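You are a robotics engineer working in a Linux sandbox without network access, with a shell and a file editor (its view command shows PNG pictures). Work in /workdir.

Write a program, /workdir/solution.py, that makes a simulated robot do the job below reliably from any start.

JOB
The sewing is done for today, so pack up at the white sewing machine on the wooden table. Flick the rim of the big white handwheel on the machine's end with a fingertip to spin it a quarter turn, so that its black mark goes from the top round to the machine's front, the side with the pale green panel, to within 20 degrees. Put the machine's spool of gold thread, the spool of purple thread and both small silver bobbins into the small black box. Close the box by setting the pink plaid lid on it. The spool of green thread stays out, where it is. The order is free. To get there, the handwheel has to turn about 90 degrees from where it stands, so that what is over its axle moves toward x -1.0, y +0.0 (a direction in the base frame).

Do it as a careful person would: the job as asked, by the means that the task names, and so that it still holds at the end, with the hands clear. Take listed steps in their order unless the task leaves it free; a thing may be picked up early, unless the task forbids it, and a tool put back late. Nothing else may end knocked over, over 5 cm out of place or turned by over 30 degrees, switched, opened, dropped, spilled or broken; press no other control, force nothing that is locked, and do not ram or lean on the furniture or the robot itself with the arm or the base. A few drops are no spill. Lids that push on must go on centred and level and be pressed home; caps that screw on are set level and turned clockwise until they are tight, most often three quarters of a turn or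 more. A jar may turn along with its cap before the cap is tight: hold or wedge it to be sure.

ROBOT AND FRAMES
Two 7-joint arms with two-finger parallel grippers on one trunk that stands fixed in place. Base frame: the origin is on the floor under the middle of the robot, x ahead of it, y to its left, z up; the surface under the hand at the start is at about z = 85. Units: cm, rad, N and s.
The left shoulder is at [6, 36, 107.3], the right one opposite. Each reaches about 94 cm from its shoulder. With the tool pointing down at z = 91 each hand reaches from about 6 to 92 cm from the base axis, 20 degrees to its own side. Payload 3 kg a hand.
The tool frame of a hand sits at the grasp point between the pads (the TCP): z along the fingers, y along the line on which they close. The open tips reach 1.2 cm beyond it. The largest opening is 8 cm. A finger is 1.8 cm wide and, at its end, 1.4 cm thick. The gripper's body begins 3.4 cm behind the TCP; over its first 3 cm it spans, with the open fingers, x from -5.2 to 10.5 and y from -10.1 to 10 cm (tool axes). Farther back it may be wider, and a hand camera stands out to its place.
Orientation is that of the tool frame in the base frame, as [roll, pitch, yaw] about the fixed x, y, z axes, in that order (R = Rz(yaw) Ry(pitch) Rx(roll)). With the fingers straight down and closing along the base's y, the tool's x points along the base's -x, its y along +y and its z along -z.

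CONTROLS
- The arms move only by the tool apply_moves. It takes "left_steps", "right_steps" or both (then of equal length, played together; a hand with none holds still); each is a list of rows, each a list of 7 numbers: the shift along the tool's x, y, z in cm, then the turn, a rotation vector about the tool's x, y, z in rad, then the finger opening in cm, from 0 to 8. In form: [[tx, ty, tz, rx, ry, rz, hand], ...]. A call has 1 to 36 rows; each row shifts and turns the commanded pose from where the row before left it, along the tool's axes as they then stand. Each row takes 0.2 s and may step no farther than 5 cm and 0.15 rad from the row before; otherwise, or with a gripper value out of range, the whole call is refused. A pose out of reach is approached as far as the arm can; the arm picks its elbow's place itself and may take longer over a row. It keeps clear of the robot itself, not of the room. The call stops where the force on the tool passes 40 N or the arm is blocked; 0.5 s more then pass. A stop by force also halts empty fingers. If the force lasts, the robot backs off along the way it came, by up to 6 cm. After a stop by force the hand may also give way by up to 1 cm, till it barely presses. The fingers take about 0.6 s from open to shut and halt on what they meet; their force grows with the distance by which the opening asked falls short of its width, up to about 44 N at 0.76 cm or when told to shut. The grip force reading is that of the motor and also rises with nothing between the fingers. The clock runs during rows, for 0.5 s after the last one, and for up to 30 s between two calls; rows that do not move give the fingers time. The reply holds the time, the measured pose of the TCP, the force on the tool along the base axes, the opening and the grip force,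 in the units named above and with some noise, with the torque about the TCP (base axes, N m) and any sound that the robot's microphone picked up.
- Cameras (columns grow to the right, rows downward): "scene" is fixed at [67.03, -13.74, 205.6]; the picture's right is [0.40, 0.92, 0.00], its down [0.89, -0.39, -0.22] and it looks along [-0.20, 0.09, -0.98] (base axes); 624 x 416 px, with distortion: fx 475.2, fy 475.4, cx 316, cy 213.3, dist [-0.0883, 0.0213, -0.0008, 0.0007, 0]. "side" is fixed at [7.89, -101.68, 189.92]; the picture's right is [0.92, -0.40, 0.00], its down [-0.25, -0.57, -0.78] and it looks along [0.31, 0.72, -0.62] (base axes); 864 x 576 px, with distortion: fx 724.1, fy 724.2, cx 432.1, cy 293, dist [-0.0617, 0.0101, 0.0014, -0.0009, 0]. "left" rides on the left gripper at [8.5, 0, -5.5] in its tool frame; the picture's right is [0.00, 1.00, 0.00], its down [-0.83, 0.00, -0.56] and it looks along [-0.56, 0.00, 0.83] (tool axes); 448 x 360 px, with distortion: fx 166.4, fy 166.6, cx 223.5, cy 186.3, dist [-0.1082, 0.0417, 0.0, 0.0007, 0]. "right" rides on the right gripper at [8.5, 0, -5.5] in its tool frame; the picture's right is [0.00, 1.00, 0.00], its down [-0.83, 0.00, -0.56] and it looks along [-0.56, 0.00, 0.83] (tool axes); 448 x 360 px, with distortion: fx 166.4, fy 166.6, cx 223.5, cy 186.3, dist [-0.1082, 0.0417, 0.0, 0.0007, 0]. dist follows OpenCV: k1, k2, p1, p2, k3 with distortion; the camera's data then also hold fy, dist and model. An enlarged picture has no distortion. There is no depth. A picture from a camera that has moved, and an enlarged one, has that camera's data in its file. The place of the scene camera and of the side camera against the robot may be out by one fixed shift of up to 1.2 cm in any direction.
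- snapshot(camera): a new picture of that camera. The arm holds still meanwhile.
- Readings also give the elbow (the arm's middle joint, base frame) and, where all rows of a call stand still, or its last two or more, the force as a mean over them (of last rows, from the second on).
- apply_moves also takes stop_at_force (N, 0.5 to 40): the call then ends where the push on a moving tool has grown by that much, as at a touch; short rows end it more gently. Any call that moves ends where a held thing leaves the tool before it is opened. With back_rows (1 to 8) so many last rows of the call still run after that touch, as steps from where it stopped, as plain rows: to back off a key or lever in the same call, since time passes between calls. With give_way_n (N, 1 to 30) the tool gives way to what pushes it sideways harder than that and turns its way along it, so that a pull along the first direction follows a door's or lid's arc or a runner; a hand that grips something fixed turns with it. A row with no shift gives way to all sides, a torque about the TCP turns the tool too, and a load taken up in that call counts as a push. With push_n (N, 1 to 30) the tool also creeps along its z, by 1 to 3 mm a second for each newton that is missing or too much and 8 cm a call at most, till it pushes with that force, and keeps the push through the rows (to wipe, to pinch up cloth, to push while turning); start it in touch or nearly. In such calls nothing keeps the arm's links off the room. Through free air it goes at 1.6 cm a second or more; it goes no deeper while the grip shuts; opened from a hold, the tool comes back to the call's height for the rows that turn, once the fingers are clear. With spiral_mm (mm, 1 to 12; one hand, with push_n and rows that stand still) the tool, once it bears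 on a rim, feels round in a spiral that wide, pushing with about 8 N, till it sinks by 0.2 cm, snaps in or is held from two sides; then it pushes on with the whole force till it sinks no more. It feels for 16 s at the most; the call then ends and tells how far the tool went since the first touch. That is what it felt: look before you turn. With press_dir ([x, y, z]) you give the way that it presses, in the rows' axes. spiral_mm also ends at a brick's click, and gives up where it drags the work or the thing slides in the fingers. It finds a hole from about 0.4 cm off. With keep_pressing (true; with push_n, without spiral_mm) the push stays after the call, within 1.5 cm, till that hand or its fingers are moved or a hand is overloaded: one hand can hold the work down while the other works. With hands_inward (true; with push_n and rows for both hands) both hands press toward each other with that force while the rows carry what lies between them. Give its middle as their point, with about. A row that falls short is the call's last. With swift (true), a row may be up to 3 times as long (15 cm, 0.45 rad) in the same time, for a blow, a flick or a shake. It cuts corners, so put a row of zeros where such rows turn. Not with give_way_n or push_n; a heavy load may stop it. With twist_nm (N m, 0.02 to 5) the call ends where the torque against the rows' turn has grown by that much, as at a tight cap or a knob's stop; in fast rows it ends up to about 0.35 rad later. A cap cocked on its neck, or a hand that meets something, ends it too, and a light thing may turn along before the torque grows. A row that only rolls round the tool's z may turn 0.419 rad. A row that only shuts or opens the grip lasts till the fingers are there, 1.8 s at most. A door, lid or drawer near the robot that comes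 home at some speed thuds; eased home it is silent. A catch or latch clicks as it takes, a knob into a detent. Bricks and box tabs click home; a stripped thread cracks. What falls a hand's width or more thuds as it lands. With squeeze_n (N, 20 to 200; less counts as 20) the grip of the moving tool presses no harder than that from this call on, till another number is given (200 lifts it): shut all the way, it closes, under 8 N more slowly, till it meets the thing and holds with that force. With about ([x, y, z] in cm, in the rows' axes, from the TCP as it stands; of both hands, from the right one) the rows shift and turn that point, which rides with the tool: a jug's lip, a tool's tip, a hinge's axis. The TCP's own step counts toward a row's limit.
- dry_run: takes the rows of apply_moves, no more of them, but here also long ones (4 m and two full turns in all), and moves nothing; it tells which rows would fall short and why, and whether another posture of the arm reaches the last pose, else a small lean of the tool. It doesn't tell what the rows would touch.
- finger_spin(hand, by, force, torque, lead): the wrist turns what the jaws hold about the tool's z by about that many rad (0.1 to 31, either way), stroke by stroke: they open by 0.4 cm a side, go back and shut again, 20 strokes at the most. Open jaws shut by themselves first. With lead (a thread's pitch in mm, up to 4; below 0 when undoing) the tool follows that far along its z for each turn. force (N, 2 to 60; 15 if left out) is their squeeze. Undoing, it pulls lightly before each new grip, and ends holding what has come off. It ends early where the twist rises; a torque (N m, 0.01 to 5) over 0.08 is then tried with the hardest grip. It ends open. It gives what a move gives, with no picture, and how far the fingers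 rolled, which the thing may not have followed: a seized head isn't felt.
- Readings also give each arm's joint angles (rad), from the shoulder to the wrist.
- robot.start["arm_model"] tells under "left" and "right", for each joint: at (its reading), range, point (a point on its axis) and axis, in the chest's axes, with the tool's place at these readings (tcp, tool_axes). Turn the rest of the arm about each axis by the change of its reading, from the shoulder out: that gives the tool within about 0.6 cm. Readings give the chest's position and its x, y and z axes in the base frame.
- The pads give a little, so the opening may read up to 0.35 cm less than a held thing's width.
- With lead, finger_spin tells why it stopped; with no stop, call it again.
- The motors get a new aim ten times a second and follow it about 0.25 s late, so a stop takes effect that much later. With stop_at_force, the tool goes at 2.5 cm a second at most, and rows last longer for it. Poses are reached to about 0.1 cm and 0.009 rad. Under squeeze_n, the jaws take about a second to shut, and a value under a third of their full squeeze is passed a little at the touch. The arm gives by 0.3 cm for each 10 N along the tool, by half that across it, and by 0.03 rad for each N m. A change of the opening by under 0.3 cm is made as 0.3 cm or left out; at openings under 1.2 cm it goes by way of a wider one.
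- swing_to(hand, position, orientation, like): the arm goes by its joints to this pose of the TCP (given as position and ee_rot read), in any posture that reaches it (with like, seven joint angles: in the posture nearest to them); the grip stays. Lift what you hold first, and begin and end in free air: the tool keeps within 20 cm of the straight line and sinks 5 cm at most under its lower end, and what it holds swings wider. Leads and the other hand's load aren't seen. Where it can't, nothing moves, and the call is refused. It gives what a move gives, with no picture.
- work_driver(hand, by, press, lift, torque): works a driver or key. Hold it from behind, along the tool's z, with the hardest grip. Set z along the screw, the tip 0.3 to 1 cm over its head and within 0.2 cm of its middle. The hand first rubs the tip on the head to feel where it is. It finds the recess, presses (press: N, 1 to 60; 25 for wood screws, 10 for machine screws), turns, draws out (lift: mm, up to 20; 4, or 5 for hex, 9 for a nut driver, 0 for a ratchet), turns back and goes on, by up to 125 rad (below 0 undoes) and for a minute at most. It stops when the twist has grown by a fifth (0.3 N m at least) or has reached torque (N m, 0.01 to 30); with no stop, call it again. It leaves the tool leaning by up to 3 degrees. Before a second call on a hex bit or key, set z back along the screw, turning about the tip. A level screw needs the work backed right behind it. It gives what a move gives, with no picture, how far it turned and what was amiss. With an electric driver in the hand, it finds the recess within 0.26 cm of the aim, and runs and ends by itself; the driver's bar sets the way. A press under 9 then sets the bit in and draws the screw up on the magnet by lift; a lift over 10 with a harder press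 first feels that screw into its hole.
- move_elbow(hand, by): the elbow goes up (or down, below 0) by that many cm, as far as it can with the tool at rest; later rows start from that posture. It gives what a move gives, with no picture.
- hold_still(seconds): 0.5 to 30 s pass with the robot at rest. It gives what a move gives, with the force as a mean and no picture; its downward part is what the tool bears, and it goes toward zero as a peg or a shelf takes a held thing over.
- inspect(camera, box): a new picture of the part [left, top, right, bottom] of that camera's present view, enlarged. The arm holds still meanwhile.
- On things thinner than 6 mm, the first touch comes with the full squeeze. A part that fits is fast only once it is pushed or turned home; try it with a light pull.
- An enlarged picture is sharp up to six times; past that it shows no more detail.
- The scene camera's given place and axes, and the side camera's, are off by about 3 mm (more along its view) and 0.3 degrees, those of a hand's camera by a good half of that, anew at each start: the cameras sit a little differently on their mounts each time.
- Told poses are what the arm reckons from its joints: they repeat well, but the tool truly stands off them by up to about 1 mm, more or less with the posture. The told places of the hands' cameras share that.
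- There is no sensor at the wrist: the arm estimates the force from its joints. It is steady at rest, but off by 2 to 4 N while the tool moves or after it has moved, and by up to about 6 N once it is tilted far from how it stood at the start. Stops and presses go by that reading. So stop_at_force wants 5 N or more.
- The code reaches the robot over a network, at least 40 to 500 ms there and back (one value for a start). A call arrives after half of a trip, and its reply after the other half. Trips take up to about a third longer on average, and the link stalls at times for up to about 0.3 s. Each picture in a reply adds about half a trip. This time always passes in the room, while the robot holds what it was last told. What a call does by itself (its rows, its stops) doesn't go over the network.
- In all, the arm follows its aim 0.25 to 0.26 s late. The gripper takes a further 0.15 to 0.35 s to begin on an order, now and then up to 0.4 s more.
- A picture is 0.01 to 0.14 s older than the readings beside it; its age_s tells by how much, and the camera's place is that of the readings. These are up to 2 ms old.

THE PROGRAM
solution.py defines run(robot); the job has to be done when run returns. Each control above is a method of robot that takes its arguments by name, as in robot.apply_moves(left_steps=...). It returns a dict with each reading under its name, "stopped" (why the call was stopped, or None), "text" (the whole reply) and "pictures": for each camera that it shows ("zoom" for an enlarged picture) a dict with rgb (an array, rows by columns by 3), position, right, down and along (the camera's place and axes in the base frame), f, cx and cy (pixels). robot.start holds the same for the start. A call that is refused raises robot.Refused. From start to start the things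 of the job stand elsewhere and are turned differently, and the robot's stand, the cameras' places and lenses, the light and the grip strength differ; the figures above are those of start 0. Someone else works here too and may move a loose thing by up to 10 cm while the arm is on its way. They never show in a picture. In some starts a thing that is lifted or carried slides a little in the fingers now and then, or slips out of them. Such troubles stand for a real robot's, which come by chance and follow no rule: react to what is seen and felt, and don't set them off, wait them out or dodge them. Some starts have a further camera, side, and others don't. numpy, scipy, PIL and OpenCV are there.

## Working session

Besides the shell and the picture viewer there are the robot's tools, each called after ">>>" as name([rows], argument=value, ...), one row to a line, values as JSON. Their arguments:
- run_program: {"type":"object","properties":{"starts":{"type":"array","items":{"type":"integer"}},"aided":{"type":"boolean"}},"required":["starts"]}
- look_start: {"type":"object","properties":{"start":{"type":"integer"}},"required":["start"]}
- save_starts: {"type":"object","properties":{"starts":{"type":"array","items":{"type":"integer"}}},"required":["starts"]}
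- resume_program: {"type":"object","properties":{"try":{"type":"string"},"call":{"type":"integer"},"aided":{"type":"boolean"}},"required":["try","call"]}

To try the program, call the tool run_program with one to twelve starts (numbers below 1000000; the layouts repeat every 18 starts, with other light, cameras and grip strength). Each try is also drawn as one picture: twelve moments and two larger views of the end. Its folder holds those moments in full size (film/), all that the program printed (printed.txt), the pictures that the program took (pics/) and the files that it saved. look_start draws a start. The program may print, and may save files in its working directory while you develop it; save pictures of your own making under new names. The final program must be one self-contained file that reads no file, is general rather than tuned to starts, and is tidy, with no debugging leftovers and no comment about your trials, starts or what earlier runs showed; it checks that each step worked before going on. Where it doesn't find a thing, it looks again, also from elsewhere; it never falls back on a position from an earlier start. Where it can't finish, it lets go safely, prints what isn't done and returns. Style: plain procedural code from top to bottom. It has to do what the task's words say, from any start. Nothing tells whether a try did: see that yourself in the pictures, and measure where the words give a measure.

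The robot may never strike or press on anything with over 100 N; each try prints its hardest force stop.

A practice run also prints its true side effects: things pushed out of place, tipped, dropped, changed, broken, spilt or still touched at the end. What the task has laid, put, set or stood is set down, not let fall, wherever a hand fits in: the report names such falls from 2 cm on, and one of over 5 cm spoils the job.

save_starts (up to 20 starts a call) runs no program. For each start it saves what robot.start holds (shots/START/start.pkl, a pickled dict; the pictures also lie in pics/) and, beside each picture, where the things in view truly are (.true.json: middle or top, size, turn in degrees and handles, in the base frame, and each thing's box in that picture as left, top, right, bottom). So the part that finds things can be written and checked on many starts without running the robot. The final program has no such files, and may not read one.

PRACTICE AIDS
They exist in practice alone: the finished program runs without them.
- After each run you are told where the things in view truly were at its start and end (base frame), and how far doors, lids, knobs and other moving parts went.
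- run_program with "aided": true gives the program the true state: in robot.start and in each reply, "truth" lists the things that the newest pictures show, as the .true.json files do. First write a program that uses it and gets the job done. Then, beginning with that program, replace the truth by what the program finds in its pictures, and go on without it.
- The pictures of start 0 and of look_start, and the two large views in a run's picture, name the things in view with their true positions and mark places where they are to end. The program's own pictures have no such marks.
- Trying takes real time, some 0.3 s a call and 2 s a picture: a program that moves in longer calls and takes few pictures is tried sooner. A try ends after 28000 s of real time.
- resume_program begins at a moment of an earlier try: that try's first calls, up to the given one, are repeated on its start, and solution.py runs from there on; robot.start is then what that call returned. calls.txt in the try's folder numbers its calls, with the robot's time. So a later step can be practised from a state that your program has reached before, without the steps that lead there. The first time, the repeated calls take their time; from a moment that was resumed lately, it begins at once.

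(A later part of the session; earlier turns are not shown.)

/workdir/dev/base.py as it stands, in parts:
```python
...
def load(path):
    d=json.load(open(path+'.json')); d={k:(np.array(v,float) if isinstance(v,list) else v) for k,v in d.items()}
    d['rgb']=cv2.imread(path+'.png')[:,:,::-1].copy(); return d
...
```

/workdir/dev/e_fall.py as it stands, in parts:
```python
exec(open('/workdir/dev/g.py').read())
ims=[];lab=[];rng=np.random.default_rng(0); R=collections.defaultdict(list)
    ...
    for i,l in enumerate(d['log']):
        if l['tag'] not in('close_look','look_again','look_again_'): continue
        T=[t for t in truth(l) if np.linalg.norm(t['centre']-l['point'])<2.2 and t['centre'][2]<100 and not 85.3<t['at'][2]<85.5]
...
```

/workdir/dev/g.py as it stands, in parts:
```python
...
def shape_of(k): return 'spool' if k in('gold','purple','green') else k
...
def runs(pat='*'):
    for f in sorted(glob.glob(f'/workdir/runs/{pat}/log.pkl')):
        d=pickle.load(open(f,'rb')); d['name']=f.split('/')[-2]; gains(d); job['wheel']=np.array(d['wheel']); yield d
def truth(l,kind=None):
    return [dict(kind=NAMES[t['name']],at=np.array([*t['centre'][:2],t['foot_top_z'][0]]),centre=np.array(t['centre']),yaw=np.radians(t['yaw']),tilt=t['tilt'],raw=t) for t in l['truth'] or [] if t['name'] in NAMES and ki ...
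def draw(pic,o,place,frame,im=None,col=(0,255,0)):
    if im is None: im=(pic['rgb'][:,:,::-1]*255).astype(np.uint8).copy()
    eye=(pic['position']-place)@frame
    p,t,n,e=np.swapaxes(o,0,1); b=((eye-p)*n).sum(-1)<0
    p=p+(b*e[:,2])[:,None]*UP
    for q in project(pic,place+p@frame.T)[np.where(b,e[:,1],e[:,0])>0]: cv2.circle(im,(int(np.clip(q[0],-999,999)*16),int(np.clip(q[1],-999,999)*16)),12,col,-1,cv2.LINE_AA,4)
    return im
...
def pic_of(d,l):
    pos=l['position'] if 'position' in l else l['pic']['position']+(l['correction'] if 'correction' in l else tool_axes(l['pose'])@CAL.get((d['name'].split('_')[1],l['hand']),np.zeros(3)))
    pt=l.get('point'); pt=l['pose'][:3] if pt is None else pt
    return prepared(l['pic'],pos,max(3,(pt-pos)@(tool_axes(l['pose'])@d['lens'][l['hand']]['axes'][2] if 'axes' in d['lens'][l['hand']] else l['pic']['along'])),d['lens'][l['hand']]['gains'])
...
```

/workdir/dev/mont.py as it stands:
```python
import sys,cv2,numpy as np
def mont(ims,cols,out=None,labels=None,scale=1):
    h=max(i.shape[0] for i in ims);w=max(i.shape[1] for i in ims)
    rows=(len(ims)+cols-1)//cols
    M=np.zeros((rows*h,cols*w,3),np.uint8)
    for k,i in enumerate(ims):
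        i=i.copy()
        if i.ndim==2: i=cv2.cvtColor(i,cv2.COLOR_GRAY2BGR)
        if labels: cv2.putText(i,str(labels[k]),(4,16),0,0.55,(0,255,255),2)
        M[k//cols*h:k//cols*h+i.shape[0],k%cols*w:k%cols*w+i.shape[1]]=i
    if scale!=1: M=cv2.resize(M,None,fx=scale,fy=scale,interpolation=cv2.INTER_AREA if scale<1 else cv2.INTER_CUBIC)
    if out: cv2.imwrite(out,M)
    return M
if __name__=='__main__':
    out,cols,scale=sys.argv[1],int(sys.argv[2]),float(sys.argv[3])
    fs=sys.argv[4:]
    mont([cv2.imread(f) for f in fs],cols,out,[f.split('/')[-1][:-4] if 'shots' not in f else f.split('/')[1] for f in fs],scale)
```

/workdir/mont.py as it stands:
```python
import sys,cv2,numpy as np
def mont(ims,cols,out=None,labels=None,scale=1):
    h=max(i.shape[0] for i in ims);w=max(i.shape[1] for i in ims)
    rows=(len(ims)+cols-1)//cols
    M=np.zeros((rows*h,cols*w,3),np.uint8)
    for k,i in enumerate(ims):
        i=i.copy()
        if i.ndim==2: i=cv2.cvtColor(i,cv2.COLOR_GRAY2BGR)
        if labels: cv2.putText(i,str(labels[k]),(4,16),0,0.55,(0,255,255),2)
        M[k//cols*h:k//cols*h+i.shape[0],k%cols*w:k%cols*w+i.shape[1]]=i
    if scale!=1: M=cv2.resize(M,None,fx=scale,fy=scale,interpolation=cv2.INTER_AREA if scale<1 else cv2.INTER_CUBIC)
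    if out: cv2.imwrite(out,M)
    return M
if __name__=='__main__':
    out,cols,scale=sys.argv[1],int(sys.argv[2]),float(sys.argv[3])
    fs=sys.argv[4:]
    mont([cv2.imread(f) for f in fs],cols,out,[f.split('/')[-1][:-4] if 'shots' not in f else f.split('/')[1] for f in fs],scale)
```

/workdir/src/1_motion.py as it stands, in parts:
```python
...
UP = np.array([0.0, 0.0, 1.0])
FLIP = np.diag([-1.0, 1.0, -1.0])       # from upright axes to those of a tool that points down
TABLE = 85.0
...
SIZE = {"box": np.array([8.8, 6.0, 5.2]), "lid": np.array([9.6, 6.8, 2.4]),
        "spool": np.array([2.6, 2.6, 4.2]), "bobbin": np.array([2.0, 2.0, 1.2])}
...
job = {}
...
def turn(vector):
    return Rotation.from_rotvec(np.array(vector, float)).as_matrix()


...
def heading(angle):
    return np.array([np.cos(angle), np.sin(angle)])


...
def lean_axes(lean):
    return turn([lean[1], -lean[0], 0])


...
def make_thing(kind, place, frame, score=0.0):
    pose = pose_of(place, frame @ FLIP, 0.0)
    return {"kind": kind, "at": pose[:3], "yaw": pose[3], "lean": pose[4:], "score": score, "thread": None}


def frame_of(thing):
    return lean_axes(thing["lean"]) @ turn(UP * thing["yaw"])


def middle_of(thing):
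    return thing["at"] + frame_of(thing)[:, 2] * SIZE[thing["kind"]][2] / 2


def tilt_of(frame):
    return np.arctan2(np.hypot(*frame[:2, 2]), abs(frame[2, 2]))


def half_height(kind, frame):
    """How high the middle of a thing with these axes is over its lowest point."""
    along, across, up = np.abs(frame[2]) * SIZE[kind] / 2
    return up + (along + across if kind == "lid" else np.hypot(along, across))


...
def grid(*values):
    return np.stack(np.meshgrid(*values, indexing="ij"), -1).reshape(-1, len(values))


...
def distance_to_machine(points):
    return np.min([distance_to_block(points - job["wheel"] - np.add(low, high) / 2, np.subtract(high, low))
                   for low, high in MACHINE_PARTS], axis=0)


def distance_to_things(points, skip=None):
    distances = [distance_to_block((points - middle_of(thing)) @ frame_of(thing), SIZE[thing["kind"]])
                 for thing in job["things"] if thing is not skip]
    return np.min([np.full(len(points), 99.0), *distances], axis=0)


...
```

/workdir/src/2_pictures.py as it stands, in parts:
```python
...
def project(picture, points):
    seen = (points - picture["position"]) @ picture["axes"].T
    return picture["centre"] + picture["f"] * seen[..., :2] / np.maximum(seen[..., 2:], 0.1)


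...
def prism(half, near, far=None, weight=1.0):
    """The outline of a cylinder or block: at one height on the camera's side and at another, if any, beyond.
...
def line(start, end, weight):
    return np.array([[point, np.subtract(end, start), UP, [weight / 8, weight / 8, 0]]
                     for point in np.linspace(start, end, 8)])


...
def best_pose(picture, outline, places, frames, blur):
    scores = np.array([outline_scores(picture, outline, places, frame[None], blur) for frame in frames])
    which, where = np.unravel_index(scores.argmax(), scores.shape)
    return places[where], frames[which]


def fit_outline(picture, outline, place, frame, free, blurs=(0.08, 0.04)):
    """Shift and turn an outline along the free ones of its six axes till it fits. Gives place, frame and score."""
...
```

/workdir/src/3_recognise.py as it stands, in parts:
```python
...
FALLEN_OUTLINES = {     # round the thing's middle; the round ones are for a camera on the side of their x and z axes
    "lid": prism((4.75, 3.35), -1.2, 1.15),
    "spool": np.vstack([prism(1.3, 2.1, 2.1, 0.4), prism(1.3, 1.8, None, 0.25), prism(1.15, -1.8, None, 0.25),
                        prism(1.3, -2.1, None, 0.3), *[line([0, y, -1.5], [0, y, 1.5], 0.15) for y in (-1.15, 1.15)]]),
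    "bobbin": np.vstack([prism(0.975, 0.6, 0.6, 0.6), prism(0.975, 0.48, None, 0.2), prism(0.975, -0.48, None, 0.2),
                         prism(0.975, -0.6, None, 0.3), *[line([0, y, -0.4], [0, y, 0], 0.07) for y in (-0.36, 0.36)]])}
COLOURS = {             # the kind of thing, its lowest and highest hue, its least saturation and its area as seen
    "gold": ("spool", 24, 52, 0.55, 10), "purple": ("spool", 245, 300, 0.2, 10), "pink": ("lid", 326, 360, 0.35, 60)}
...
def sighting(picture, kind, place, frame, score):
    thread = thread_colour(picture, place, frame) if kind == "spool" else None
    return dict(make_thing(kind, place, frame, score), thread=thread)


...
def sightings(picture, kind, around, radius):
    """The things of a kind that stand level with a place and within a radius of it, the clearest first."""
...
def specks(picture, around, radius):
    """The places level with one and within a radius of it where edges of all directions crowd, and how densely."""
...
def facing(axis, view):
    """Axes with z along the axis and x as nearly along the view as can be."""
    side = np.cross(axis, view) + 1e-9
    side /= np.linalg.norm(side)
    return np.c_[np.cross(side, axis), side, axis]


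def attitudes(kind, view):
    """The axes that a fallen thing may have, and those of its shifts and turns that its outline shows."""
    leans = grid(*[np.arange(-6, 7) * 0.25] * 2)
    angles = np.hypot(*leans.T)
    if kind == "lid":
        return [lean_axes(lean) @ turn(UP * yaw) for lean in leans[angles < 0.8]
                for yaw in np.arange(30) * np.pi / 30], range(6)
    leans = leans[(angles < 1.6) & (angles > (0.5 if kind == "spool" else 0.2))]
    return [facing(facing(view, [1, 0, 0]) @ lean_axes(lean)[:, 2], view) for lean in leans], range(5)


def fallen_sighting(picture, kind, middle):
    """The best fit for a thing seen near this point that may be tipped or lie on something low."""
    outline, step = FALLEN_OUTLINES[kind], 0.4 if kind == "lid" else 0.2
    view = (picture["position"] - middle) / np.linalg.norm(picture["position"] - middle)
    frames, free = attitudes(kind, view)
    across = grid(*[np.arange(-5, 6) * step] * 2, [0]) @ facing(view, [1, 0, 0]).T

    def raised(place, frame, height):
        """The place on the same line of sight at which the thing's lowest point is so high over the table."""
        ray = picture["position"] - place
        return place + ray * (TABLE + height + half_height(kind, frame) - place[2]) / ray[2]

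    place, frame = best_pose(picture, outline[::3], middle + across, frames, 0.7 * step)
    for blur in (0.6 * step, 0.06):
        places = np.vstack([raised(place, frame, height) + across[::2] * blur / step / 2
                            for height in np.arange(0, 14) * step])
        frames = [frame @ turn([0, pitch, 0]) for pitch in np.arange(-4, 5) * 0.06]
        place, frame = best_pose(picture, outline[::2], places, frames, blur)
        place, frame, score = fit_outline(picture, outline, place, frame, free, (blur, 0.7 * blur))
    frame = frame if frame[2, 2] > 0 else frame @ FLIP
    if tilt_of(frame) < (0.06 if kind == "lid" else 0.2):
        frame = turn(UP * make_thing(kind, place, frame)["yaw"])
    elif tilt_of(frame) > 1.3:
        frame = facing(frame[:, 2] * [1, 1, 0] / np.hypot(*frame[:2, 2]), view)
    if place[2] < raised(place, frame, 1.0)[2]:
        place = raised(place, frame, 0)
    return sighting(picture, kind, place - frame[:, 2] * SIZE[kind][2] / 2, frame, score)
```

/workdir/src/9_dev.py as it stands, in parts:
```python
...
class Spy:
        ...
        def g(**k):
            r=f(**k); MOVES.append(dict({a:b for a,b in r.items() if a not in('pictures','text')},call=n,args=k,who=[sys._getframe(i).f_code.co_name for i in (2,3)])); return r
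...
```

```bash
cd /workdir && cat > dev/t10.py <<'E'
exec(open('/workdir/dev/g.py').read())
ims=[];labs=[]
for d in runs('029_start1[01][61]'):
    for i,l in enumerate(d['log']):
        if l['tag']!='look_again_': continue
        t=min(truth(l,'bobbin'),key=lambda t:np.linalg.norm(t['centre']-l['point'])); pic=pic_of(d,l)
        f=fallen_sighting(pic,'bobbin',l['point']); view=pic['position']-middle_of(f); ax=frame_of(f)[:,2]; ax=ax*np.sign(ax@view)
        im=draw(pic,FALLEN_OUTLINES['bobbin'][::2],middle_of(f),facing(ax,view)); u=project(pic,t['centre']).astype(int)
        im=cv2.getRectSubPix(im,(200,200),tuple(map(float,u))); cv2.putText(im,'%d %.2f t%.0f e%.2f'%(i,f['score'],np.degrees(tilt_of(frame_of(f))),np.linalg.norm(middle_of(f)-t['centre'])),(2,14),0,0.55,(0,255,255),1); ims.append(im)
ims=ims[:40]
while len(ims)%8: ims.append(ims[0]*0)
cv2.imwrite('v/a.png',np.vstack([np.hstack(ims[i:i+8]) for i in range(0,len(ims),8)]))
E
python dev/t10.py
```

```text
(no output)
```

View /workdir/v/a.png

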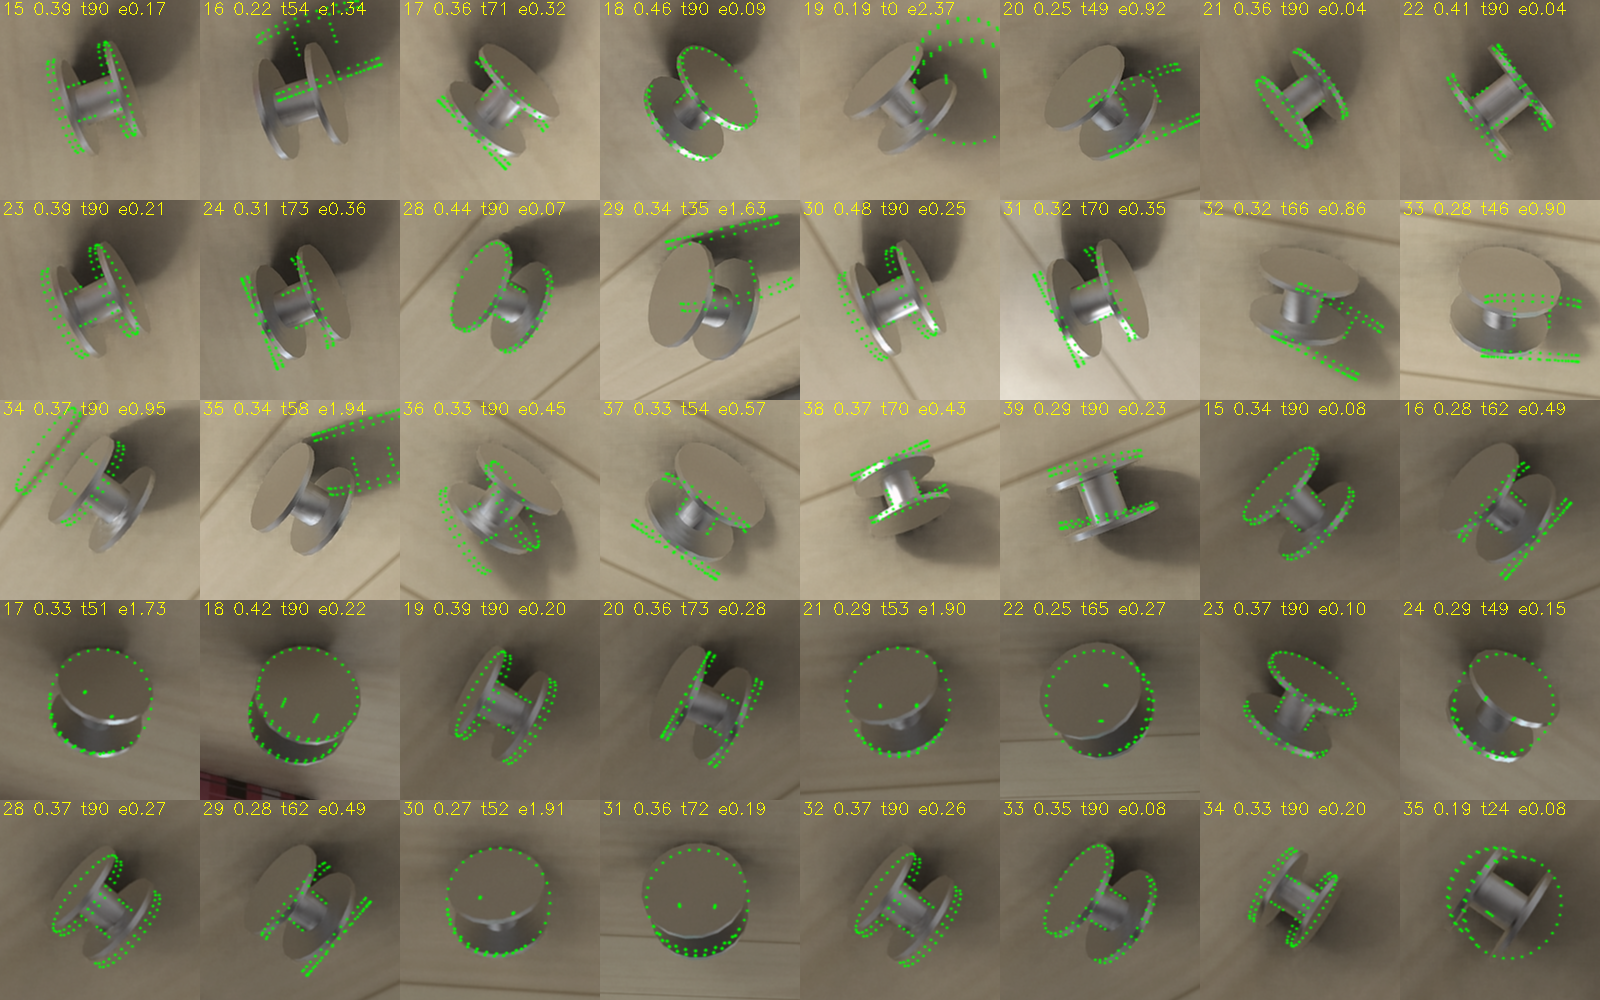

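```bash
cd /workdir && cat > dev/t11.py <<'E'
exec(open('/workdir/dev/g.py').read())
D=[]
for d in runs('029_start1[01][61]'):
    for i,l in enumerate(d['log']):
        if l['tag']!='look_again_': continue
        t=min(truth(l,'bobbin'),key=lambda t:np.linalg.norm(t['centre']-l['point'])); D.append((pic_of(d,l),t,l['point'],i))
print([t['raw'] for _,t,_,_ in D[:1]])
def mk(w): return np.vstack([prism(0.975,0.6,0.6,w[0]),prism(0.975,0.48,None,w[1]),prism(0.975,-0.48,None,w[2]),prism(0.975,-0.6,None,w[3]),*[line([0,y,-0.45],[0,y,0.1],w[4]) for y in(-0.36,0.36)]])
for name,o,blur in (('a',mk([.6,.2,.2,.3,.07]),.05),('b',mk([.45,.3,.2,.5,.1]),.05),('c',mk([.45,.3,.2,.5,.1]),.03),('d',mk([.45,.3,.3,.4,.04]),.04)):
    R=[];ims=[]
    for pic,t,pt,i in D:
        mid=np.r_[pt[:2],86.0]; view=pic['position']-mid; view/=np.linalg.norm(view)
        axes=[np.r_[heading(a),0] for a in np.arctan2(view[1],view[0])+np.arange(-12,12)*np.pi/24]
        pl,fr=best_pose(pic,o[::2],mid+grid(*[np.arange(-10,11)*0.1]*2,[0]),[facing(a,view) for a in axes],blur)
        pl,fr,sc=fit_outline(pic,o,pl,fr,range(5),(blur,0.03))
        R.append([np.linalg.norm(pl-t['centre']),np.degrees(np.arctan2(fr[1,2],fr[0,2]))%180,np.degrees(tilt_of(fr)),sc])
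        im=draw(pic,o[::2],pl,fr); u=project(pic,t['centre']).astype(int)
        im=cv2.getRectSubPix(im,(200,200),tuple(map(float,u))); cv2.putText(im,'%d %.2f t%.0f e%.2f'%(i,sc,R[-1][2],R[-1][0]),(2,14),0,0.55,(0,255,255),1); ims.append(im)
    R=np.array(R); print(name,'err>0.3:',(R[:,0]>0.3).sum(),len(R),'score',np.percentile(R[:,3],[0,10,50]),R[:,1].round().astype(int).tolist())
    if name=='b': ims=ims[:40]; cv2.imwrite('v/a.png',np.vstack([np.hstack(ims[i:i+8]) for i in range(0,len(ims),8)]))
E
python dev/t11.py
```

```text
[{'name': 'bobbin', 'centre': [36.3, 4.8, 86.0], 'size': [2.0, 2.0, 1.2], 'yaw': -71.0, 'tilt': 90, 'foot_top_z': [84.7, 87.4]}]
a err>0.3: 8 46 score [0.26 0.3  0.35] [19, 20, 23, 20, 19, 16, 20, 25, 19, 20, 178, 178, 179, 179, 179, 178, 179, 178, 180, 179, 178, 179, 11, 11, 13, 12, 11, 11, 11, 8, 11, 12, 11, 12, 7, 11, 11, 11, 12, 5, 11, 12, 11, 12, 11, 17]
b err>0.3: 8 46 score [0.28 0.33 0.37] [19, 19, 19, 20, 19, 16, 20, 19, 19, 20, 178, 178, 179, 179, 180, 178, 178, 178, 180, 180, 178, 175, 11, 11, 14, 14, 11, 11, 11, 9, 11, 12, 11, 11, 7, 11, 11, 11, 12, 12, 11, 10, 11, 13, 11, 13]
c err>0.3: 8 46 score [0.28 0.33 0.38] [19, 19, 19, 20, 19, 16, 19, 19, 19, 20, 178, 178, 179, 179, 180, 178, 179, 178, 180, 180, 178, 179, 11, 11, 11, 10, 11, 11, 11, 9, 11, 12, 11, 12, 7, 8, 11, 11, 12, 12, 11, 11, 11, 12, 11, 13]
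d err>0.3: 8 46 score [0.29 0.31 0.35] [19, 20, 19, 20, 19, 19, 20, 19, 19, 20, 178, 178, 179, 179, 179, 175, 179, 178, 180, 179, 178, 176, 11, 11, 14, 10, 11, 11, 11, 9, 11, 12, 11, 12, 7, 9, 11, 11, 12, 12, 11, 11, 11, 12, 12, 11]
```

```bash
cd /workdir && python - <<'E'
p='src/3_recognise.py'; s=open(p).read()
a=s.index('    "bobbin": np.vstack([prism(0.975, 0.6, 0.6, 0.6)'); b=s.index('COLOURS = {')
s=s[:a]+'''    "bobbin": np.vstack([prism(0.975, 0.6, 0.6, 0.45), prism(0.975, 0.48, None, 0.3), prism(0.975, -0.48, None, 0.2),
                         prism(0.975, -0.6, None, 0.5), *[line([0, y, -0.4], [0, y, 0], 0.1) for y in (-0.36, 0.36)]])}
'''+s[b:]
a=s.index('def attitudes')
s=s[:a]+'''def attitudes(kind, view):
    """The axes that a fallen thing may have, and those of its shifts and turns that its outline shows."""
    leans = grid(*[np.arange(-6, 7) * 0.25] * 2)
    if kind == "lid":
        return [lean_axes(lean) @ turn(UP * yaw) for lean in leans[np.hypot(*leans.T) < 0.8]
                for yaw in np.arange(30) * np.pi / 30], range(6)
    if kind == "spool":
        axes = [facing(view, [1, 0, 0]) @ lean_axes(lean)[:, 2] for lean in leans if 0.5 < np.hypot(*lean) < 1.6]
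    else:
        axes = [UP] + [lean_axes(tilt * heading(angle))[:, 2] for tilt, count in ((np.pi / 2, 24), (0.95, 12))
                       for angle in np.arange(2 * count) * np.pi / count]
    return [facing(axis, view) for axis in axes if axis @ view > -0.07], range(5)


def fallen_sighting(picture, kind, middle):
    """The best fit for a thing seen near this point that may be tipped or lie on something low."""
    outline, (step, count) = FALLEN_OUTLINES[kind], {"lid": (0.4, 5), "spool": (0.2, 5), "bobbin": (0.1, 10)}[kind]
    view = (picture["position"] - middle) / np.linalg.norm(picture["position"] - middle)
    frames, free = attitudes(kind, view)
    across = grid(*[np.arange(-count, count + 1) * step] * 2, [0]) @ facing(view, [1, 0, 0]).T

    def raised(place, frame, height):
        """The place on the same line of sight at which the thing's lowest point is so high over the table."""
        ray = picture["position"] - place
        return place + ray * (TABLE + height + half_height(kind, frame) - place[2]) / ray[2]

    place, frame = best_pose(picture, outline[::3], middle + across, frames, 0.6 * step)
    for blur in (0.6 * step, min(0.06, 0.4 * step)):
        nearby = across[np.linalg.norm(across, axis=1) < 4.5 * step] * blur / step / 2
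        places = np.vstack([raised(place, frame, height) + nearby for height in np.linspace(0, 2.6 * count * step, 14)])
        frames = [frame @ turn([0, pitch, 0]) for pitch in np.arange(-4, 5) * 0.06]
        place, frame = best_pose(picture, outline[::2], places, frames, blur)
        place, frame, score = fit_outline(picture, outline, place, frame, free, (blur, 0.7 * blur))
    frame = frame if frame[2, 2] > 0 else frame @ FLIP
    if tilt_of(frame) < (0.06 if kind == "lid" else 0.2):
        frame = turn(UP * make_thing(kind, place, frame)["yaw"])
    elif tilt_of(frame) > 1.3:
        frame = facing(frame[:, 2] * [1, 1, 0] / np.hypot(*frame[:2, 2]), view)
    if place[2] < raised(place, frame, 1.0)[2]:
        place = raised(place, frame, 0)
    return sighting(picture, kind, place - frame[:, 2] * SIZE[kind][2] / 2, frame, score)
'''
open(p,'w').write(s)
E
cat > dev/t12.py <<'E'
exec(open('/workdir/dev/g.py').read())
rng=np.random.default_rng(0); R=collections.defaultdict(list)
for pat in sys.argv[1:]:
  for d in runs(pat):
    for i,l in enumerate(d['log']):
        if l['tag'] not in('look_again_','look_again'): continue
        T=[t for t in truth(l,'bobbin') if np.linalg.norm(t['centre']-l['point'])<2.2 and not 85.3<t['at'][2]<85.5]
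        if not T: continue
        t=T[0]; tt=min(t['tilt'],180-t['tilt']); pic=pic_of(d,l)
        if pic['f']/np.linalg.norm(pic['position']-t['centre'])*3.5<120: continue
        g=np.r_[t['centre'][:2]+rng.uniform(-.5,.5,2),85.6]
        f=fallen_sighting(pic,'bobbin',g); s=sightings(pic,'bobbin',g-0.6*UP,2)
        e=np.linalg.norm(middle_of(f)-t['centre']); ft=np.degrees(tilt_of(frame_of(f)))
        R[int(tt/30+.5)*30].append([e,abs(ft-tt),f['score'],s[0]['score'] if s else 0])
        if e>0.35 or abs(ft-tt)>15 or (s[0]['score'] if s else 0)<0.45>tt/20: print(d['name'],i,'tilt %.0f/%d err %.2f score %.2f standing %.2f'%(ft,tt,e,f['score'],s[0]['score'] if s else 0))
for k,v in R.items(): print(k,len(v),np.percentile(v,[0,10,50,90,100],axis=0).T)
E
(timeout 570 python dev/t12.py 029_start106 029_start111 > /tmp/a.txt &  timeout 570 python dev/t12.py 023_start1 029_start10[79] 025_start43 026_start10[01] > /tmp/b.txt; wait); cat /tmp/a.txt /tmp/b.txt
```

```text
029_start106 12 tilt 0/0 err 0.10 score 0.41 standing 0.44
029_start106 13 tilt 27/0 err 0.41 score 0.17 standing 0.42
029_start111 12 tilt 0/0 err 0.09 score 0.34 standing 0.42
029_start111 13 tilt 0/0 err 0.17 score 0.29 standing 0.34
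0 8 [[ 0.06  0.08  0.1   0.24  0.41]
 [ 0.    0.    0.    8.22 27.39]
 [ 0.17  0.26  0.37  0.41  0.41]
 [ 0.34  0.39  0.48  0.6   0.61]]
90 46 [[0.01 0.04 0.08 0.12 0.22]
 [0.   0.   0.   0.   0.  ]
 [0.26 0.32 0.39 0.48 0.54]
 [0.   0.   0.   0.   0.  ]]
023_start1 14 tilt 0/0 err 0.03 score 0.36 standing 0.43
023_start1 18 tilt 0/0 err 0.04 score 0.32 standing 0.44
023_start1 20 tilt 0/0 err 0.05 score 0.36 standing 0.41
029_start107 13 tilt 90/0 err 1.78 score 0.35 standing 0.39
029_start107 21 tilt 0/0 err 0.07 score 0.36 standing 0.43
029_start109 12 tilt 0/0 err 0.12 score 0.38 standing 0.44
029_start109 13 tilt 0/0 err 0.06 score 0.36 standing 0.39
029_start109 14 tilt 16/0 err 0.30 score 0.17 standing 0.28
025_start43 47 tilt 0/3 err 0.44 score 0.44 standing 0.00
025_start43 48 tilt 0/3 err 0.19 score 0.38 standing 0.00
0 45 [[ 0.01  0.01  0.06  0.14  1.78]
 [ 0.    0.    0.    0.   90.  ]
 [ 0.17  0.33  0.38  0.45  0.51]
 [ 0.    0.4   0.51  0.62  0.77]]
60 9 [[0.04 0.05 0.06 0.11 0.14]
 [0.1  0.11 0.81 3.94 4.18]
 [0.36 0.36 0.4  0.41 0.42]
 [0.   0.   0.   0.38 0.39]]
```

```bash
cd /workdir && cat > dev/t13.py <<'E'
exec(open('/workdir/dev/g.py').read())
ims=[]; TP=[];FP=[]
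for pat in sys.argv[2:]:
  for d in runs(pat):
    L=d['log']; idx=[i for i,l in enumerate(L) if l['tag']=='search']; groups=[idx[k:k+8] for k in range(0,len(idx),8)][-3:]
    for g in groups:
        T={tuple(t['centre']):t for i in g for t in truth(L[i])}
        things=[make_thing(shape_of(t['kind']),t['at'],turn(UP*t['yaw'])) for t in T.values() if t['tilt'] in(0,180)]
        things.append(make_thing('spool',np.r_[job['wheel'][:2]+[-34,-32],85],np.eye(3))); job['things']=things
        B=[t['centre'] for t in T.values() if t['kind']=='bobbin' and 20<t['tilt']<160]; C=[]
        for i in g:
            pic=pic_of(d,L[i])
            for p,c in specks(pic,L[i]['point']+UP,23):
                ray=np.linspace(p,p+(pic['position']-p)*6/(pic['position']-p)[2],8); ah=p-job['wheel']
                if distance_to_things(ray).min()<1.2 or distance_to_machine(ray).min()<1.2 or not -51<ah[0]<-11 or abs(ah[1]+3)>47: continue
                C.append((c,p,pic))
        C.sort(key=lambda c:-c[0]); K=[]
        for c in C:
            if all(np.linalg.norm(c[1]-k[1])>2 for k in K): K.append(c)
        out=[]
        for c,p,pic in K[:6]:
            e=min([np.linalg.norm(p-b) for b in B]+[9]); f=fallen_sighting(pic,'bobbin',p)
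            out.append('%s%.0f(%.0f,%.0f)%.2f'%('*%.1f*'%e if e<1.5 else '',c*1000,*(p-job['wheel'])[:2],f['score']))
            u=project(pic,p); im=cv2.resize(cv2.getRectSubPix((pic['rgb'][:,:,::-1]*255).astype(np.uint8),(80,80),tuple(map(float,u))),(120,120)); cv2.putText(im,'%.0f %.2f'%(c*1000,f['score']),(2,12),0,0.45,(0,255,0) if e<1.5 else (0,255,255),1); ims.append(im)
        print(d['name'],len(B),len(K),*out)
while len(ims)%12: ims.append(ims[0]*0)
cv2.imwrite(sys.argv[1],np.vstack([np.hstack(ims[i:i+12]) for i in range(0,len(ims),12)]))
E
(timeout 570 python dev/t13.py v/a.png 029_start106 029_start111 026_start22 > /tmp/a.txt &  timeout 570 python dev/t13.py v/b.png 023_start1 025_start36 026_start103 026_start101 > /tmp/b.txt; wait); cat /tmp/a.txt /tmp/b.txt; python -c "
import cv2,numpy as np
cv2.imwrite('v/a.png',np.vstack([cv2.imread('v/a.png'),cv2.imread('v/b.png')]))"
```

```text
029_start106 2 45 *0.3*269(-26,-6)0.31 *0.9*225(-31,2)0.27 225(-33,39)0.46 206(-50,-47)0.27 199(-32,28)0.48 196(-19,29)0.46
029_start106 2 41 *0.7*243(-32,4)0.32 *0.5*220(-27,-6)0.36 207(-19,28)0.46 176(-33,39)0.45 168(-32,28)0.36 160(-24,-41)0.38
029_start106 2 39 *1.0*238(-33,3)0.33 *0.7*237(-27,-6)0.36 212(-33,39)0.45 201(-19,29)0.44 184(-32,28)0.37 167(-23,-42)0.37
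029_start111 1 35 *0.1*238(-33,11)0.32 211(-33,39)0.42 203(-51,-42)0.44 198(-32,28)0.43 183(-19,29)0.42 166(-24,-42)0.41
029_start111 1 34 *0.6*252(-33,11)0.29 221(-19,29)0.43 199(-33,39)0.43 176(-32,28)0.35 147(-18,-5)0.26 146(-24,-41)0.33
029_start111 1 40 *0.3*242(-33,11)0.33 211(-33,39)0.42 207(-19,29)0.42 189(-32,28)0.34 157(-20,40)0.33 153(-24,-41)0.31
026_start22 1 38 *0.2*239(-29,14)0.41 186(-51,-47)0.25 186(-33,39)0.44 184(-19,29)0.47 170(-24,-42)0.42 166(-32,28)0.45
026_start22 1 36 *0.4*234(-29,14)0.31 204(-19,28)0.45 176(-33,39)0.47 146(-32,28)0.35 141(-24,-42)0.37 133(-29,27)0.46
026_start22 1 36 *0.4*259(-29,14)0.44 200(-33,39)0.47 199(-19,29)0.44 173(-32,28)0.35 156(-24,-42)0.35 149(-17,-31)0.35
023_start1 1 29 206(-19,29)0.38 198(-33,39)0.30 *1.1*185(-22,-5)0.29 *1.4*181(-21,-3)0.30 177(-24,-42)0.36 170(-32,28)0.32
023_start1 1 31 207(-33,39)0.38 191(-19,29)0.40 175(-18,-31)0.40 170(-32,28)0.39 *0.7*168(-22,-4)0.23 158(-24,-42)0.35
023_start1 1 33 214(-19,28)0.40 *1.4*203(-21,-3)0.44 184(-33,39)0.39 *1.2*182(-22,-5)0.43 154(-32,28)0.32 148(-24,-41)0.32
025_start36 1 33 218(-33,39)0.32 203(-20,29)0.41 195(-24,-42)0.35 *1.1*180(-22,-8)0.38 162(-33,28)0.32 158(-17,-31)0.13
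025_start36 1 38 227(-51,-7)0.33 203(-33,39)0.42 203(-51,-25)0.38 192(-24,-42)0.35 184(-19,29)0.41 183(-32,28)0.42
025_start36 1 34 230(-20,28)0.42 196(-34,39)0.42 *1.0*187(-22,-8)0.30 173(-24,-41)0.47 165(-33,28)0.43 140(-18,-5)0.29
026_start103 0 37 225(-19,29)0.45 212(-33,39)0.35 195(-24,-42)0.38 186(-32,28)0.35 172(-17,-31)0.32 167(-20,40)0.45
026_start103 0 37 233(-51,22)0.35 227(-33,39)0.44 225(-51,-25)0.41 217(-51,-6)0.44 203(-19,29)0.45 203(-32,28)0.46
026_start101 0 39 209(-19,28)0.43 191(-24,-42)0.36 183(-33,39)0.45 169(-18,-31)0.36 169(-32,28)0.36 158(-51,31)0.42
```

View /workdir/v/a.png

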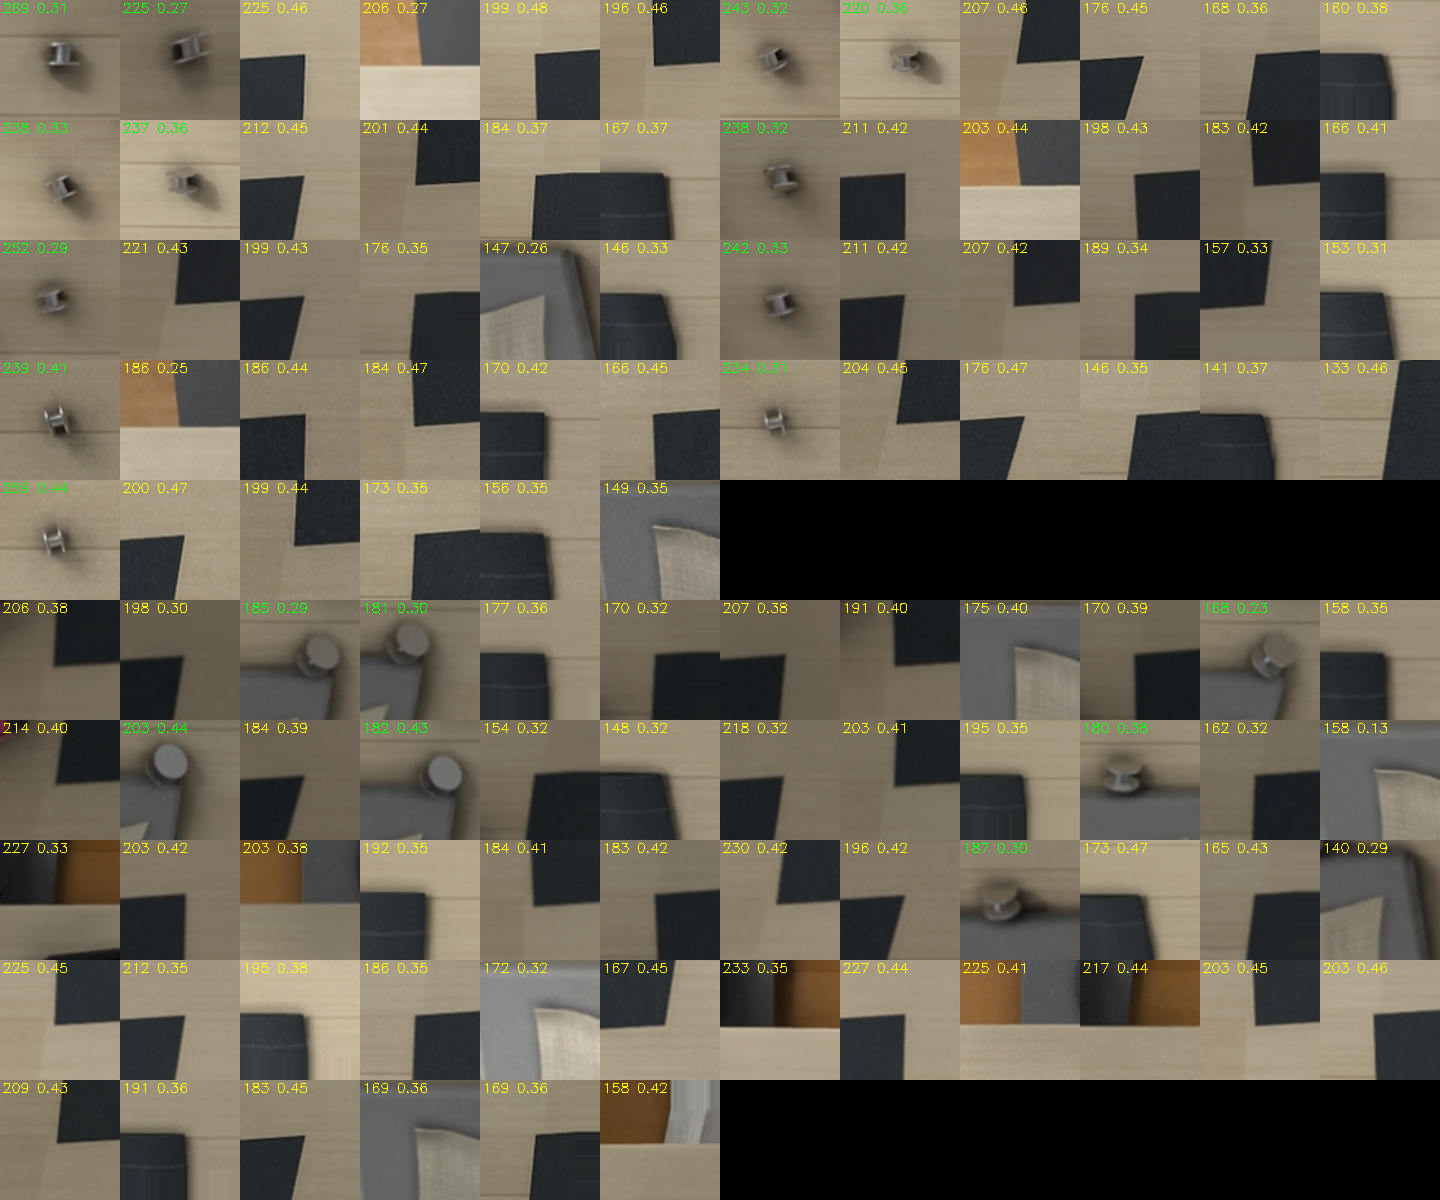

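```bash
cd /workdir && python - <<'E'
import pickle,glob,json,collections
seen=collections.defaultdict(set)
for f in sorted(glob.glob('runs/02[69]*/log.pkl')):
    d=pickle.load(open(f,'rb')); W=d['wheel']
    for l in d['log']:
        for t in l['truth'] or []:
            if t['name'] not in ('bobbin','black pin box','plaid box lid','thread spool','gold topstitching thread'): seen[t['name']].add((round(t['centre'][0]-W[0]),round(t['centre'][1]-W[1]),t['centre'][2],str(t.get('size')),t.get('yaw')))
for k,v in seen.items(): print(k,sorted(v,key=str)[:4])
E
grep -l board shots/*/pics/*.true.json 2>/dev/null | head -3; grep -ho "felt pressing board middle[^;]*;\?" runs/*/*.txt 2>/dev/null | sort | uniq -c | head
```

```text
handwheel [(0, 0, 109.0, 'None', None), (1, 0, 109.0, 'None', None)]
stitch dial [(-10, 10, 107.2, 'None', None), (-11, 10, 107.2, 'None', None)]
linen square [(-3, -19, 86.7, 'None', None), (-4, -19, 86.7, 'None', None)]
felt pressing board [(-3, -19, 85.8, '[32.0, 34.0, 1.6]', -90.0), (-4, -19, 85.8, '[32.0, 34.0, 1.6]', -90.0)]
sewing machine [(-1, 20, 102.2, '[39.2, 17.2, 34.5]', -90.0), (-1, 21, 102.2, '[39.2, 17.2, 34.5]', -90.0)]
sewing machine power key [(-10, 13, 92.5, 'None', None), (-9, 13, 92.5, 'None', None)]
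iron heat dial [(31, -11, 93.5, 'None', None), (31, -12, 93.5, 'None', None)]
iron [(31, -10, 93.2, '[28.0, 11.5, 15.1]', -90.0)]
presser foot lever [(-6, 28, 103.2, 'None', None), (-7, 28, 103.2, 'None', None)]
silicone iron rest [(31, -10, 85.3, '[30.0, 14.0, 0.6]', -90.0)]
denim offcut [(-25, 34, 85.1, 'None', None), (-26, 34, 85.1, 'None', None)]
presser foot [(-2, 33, 97.7, 'None', None), (-2, 34, 97.7, 'None', None)]
denim shorts [(-6, -68, 85.3, 'None', None)]
start and stop key [(-7, 35, 104.0, 'None', None), (-8, 35, 104.0, 'None', None)]
```

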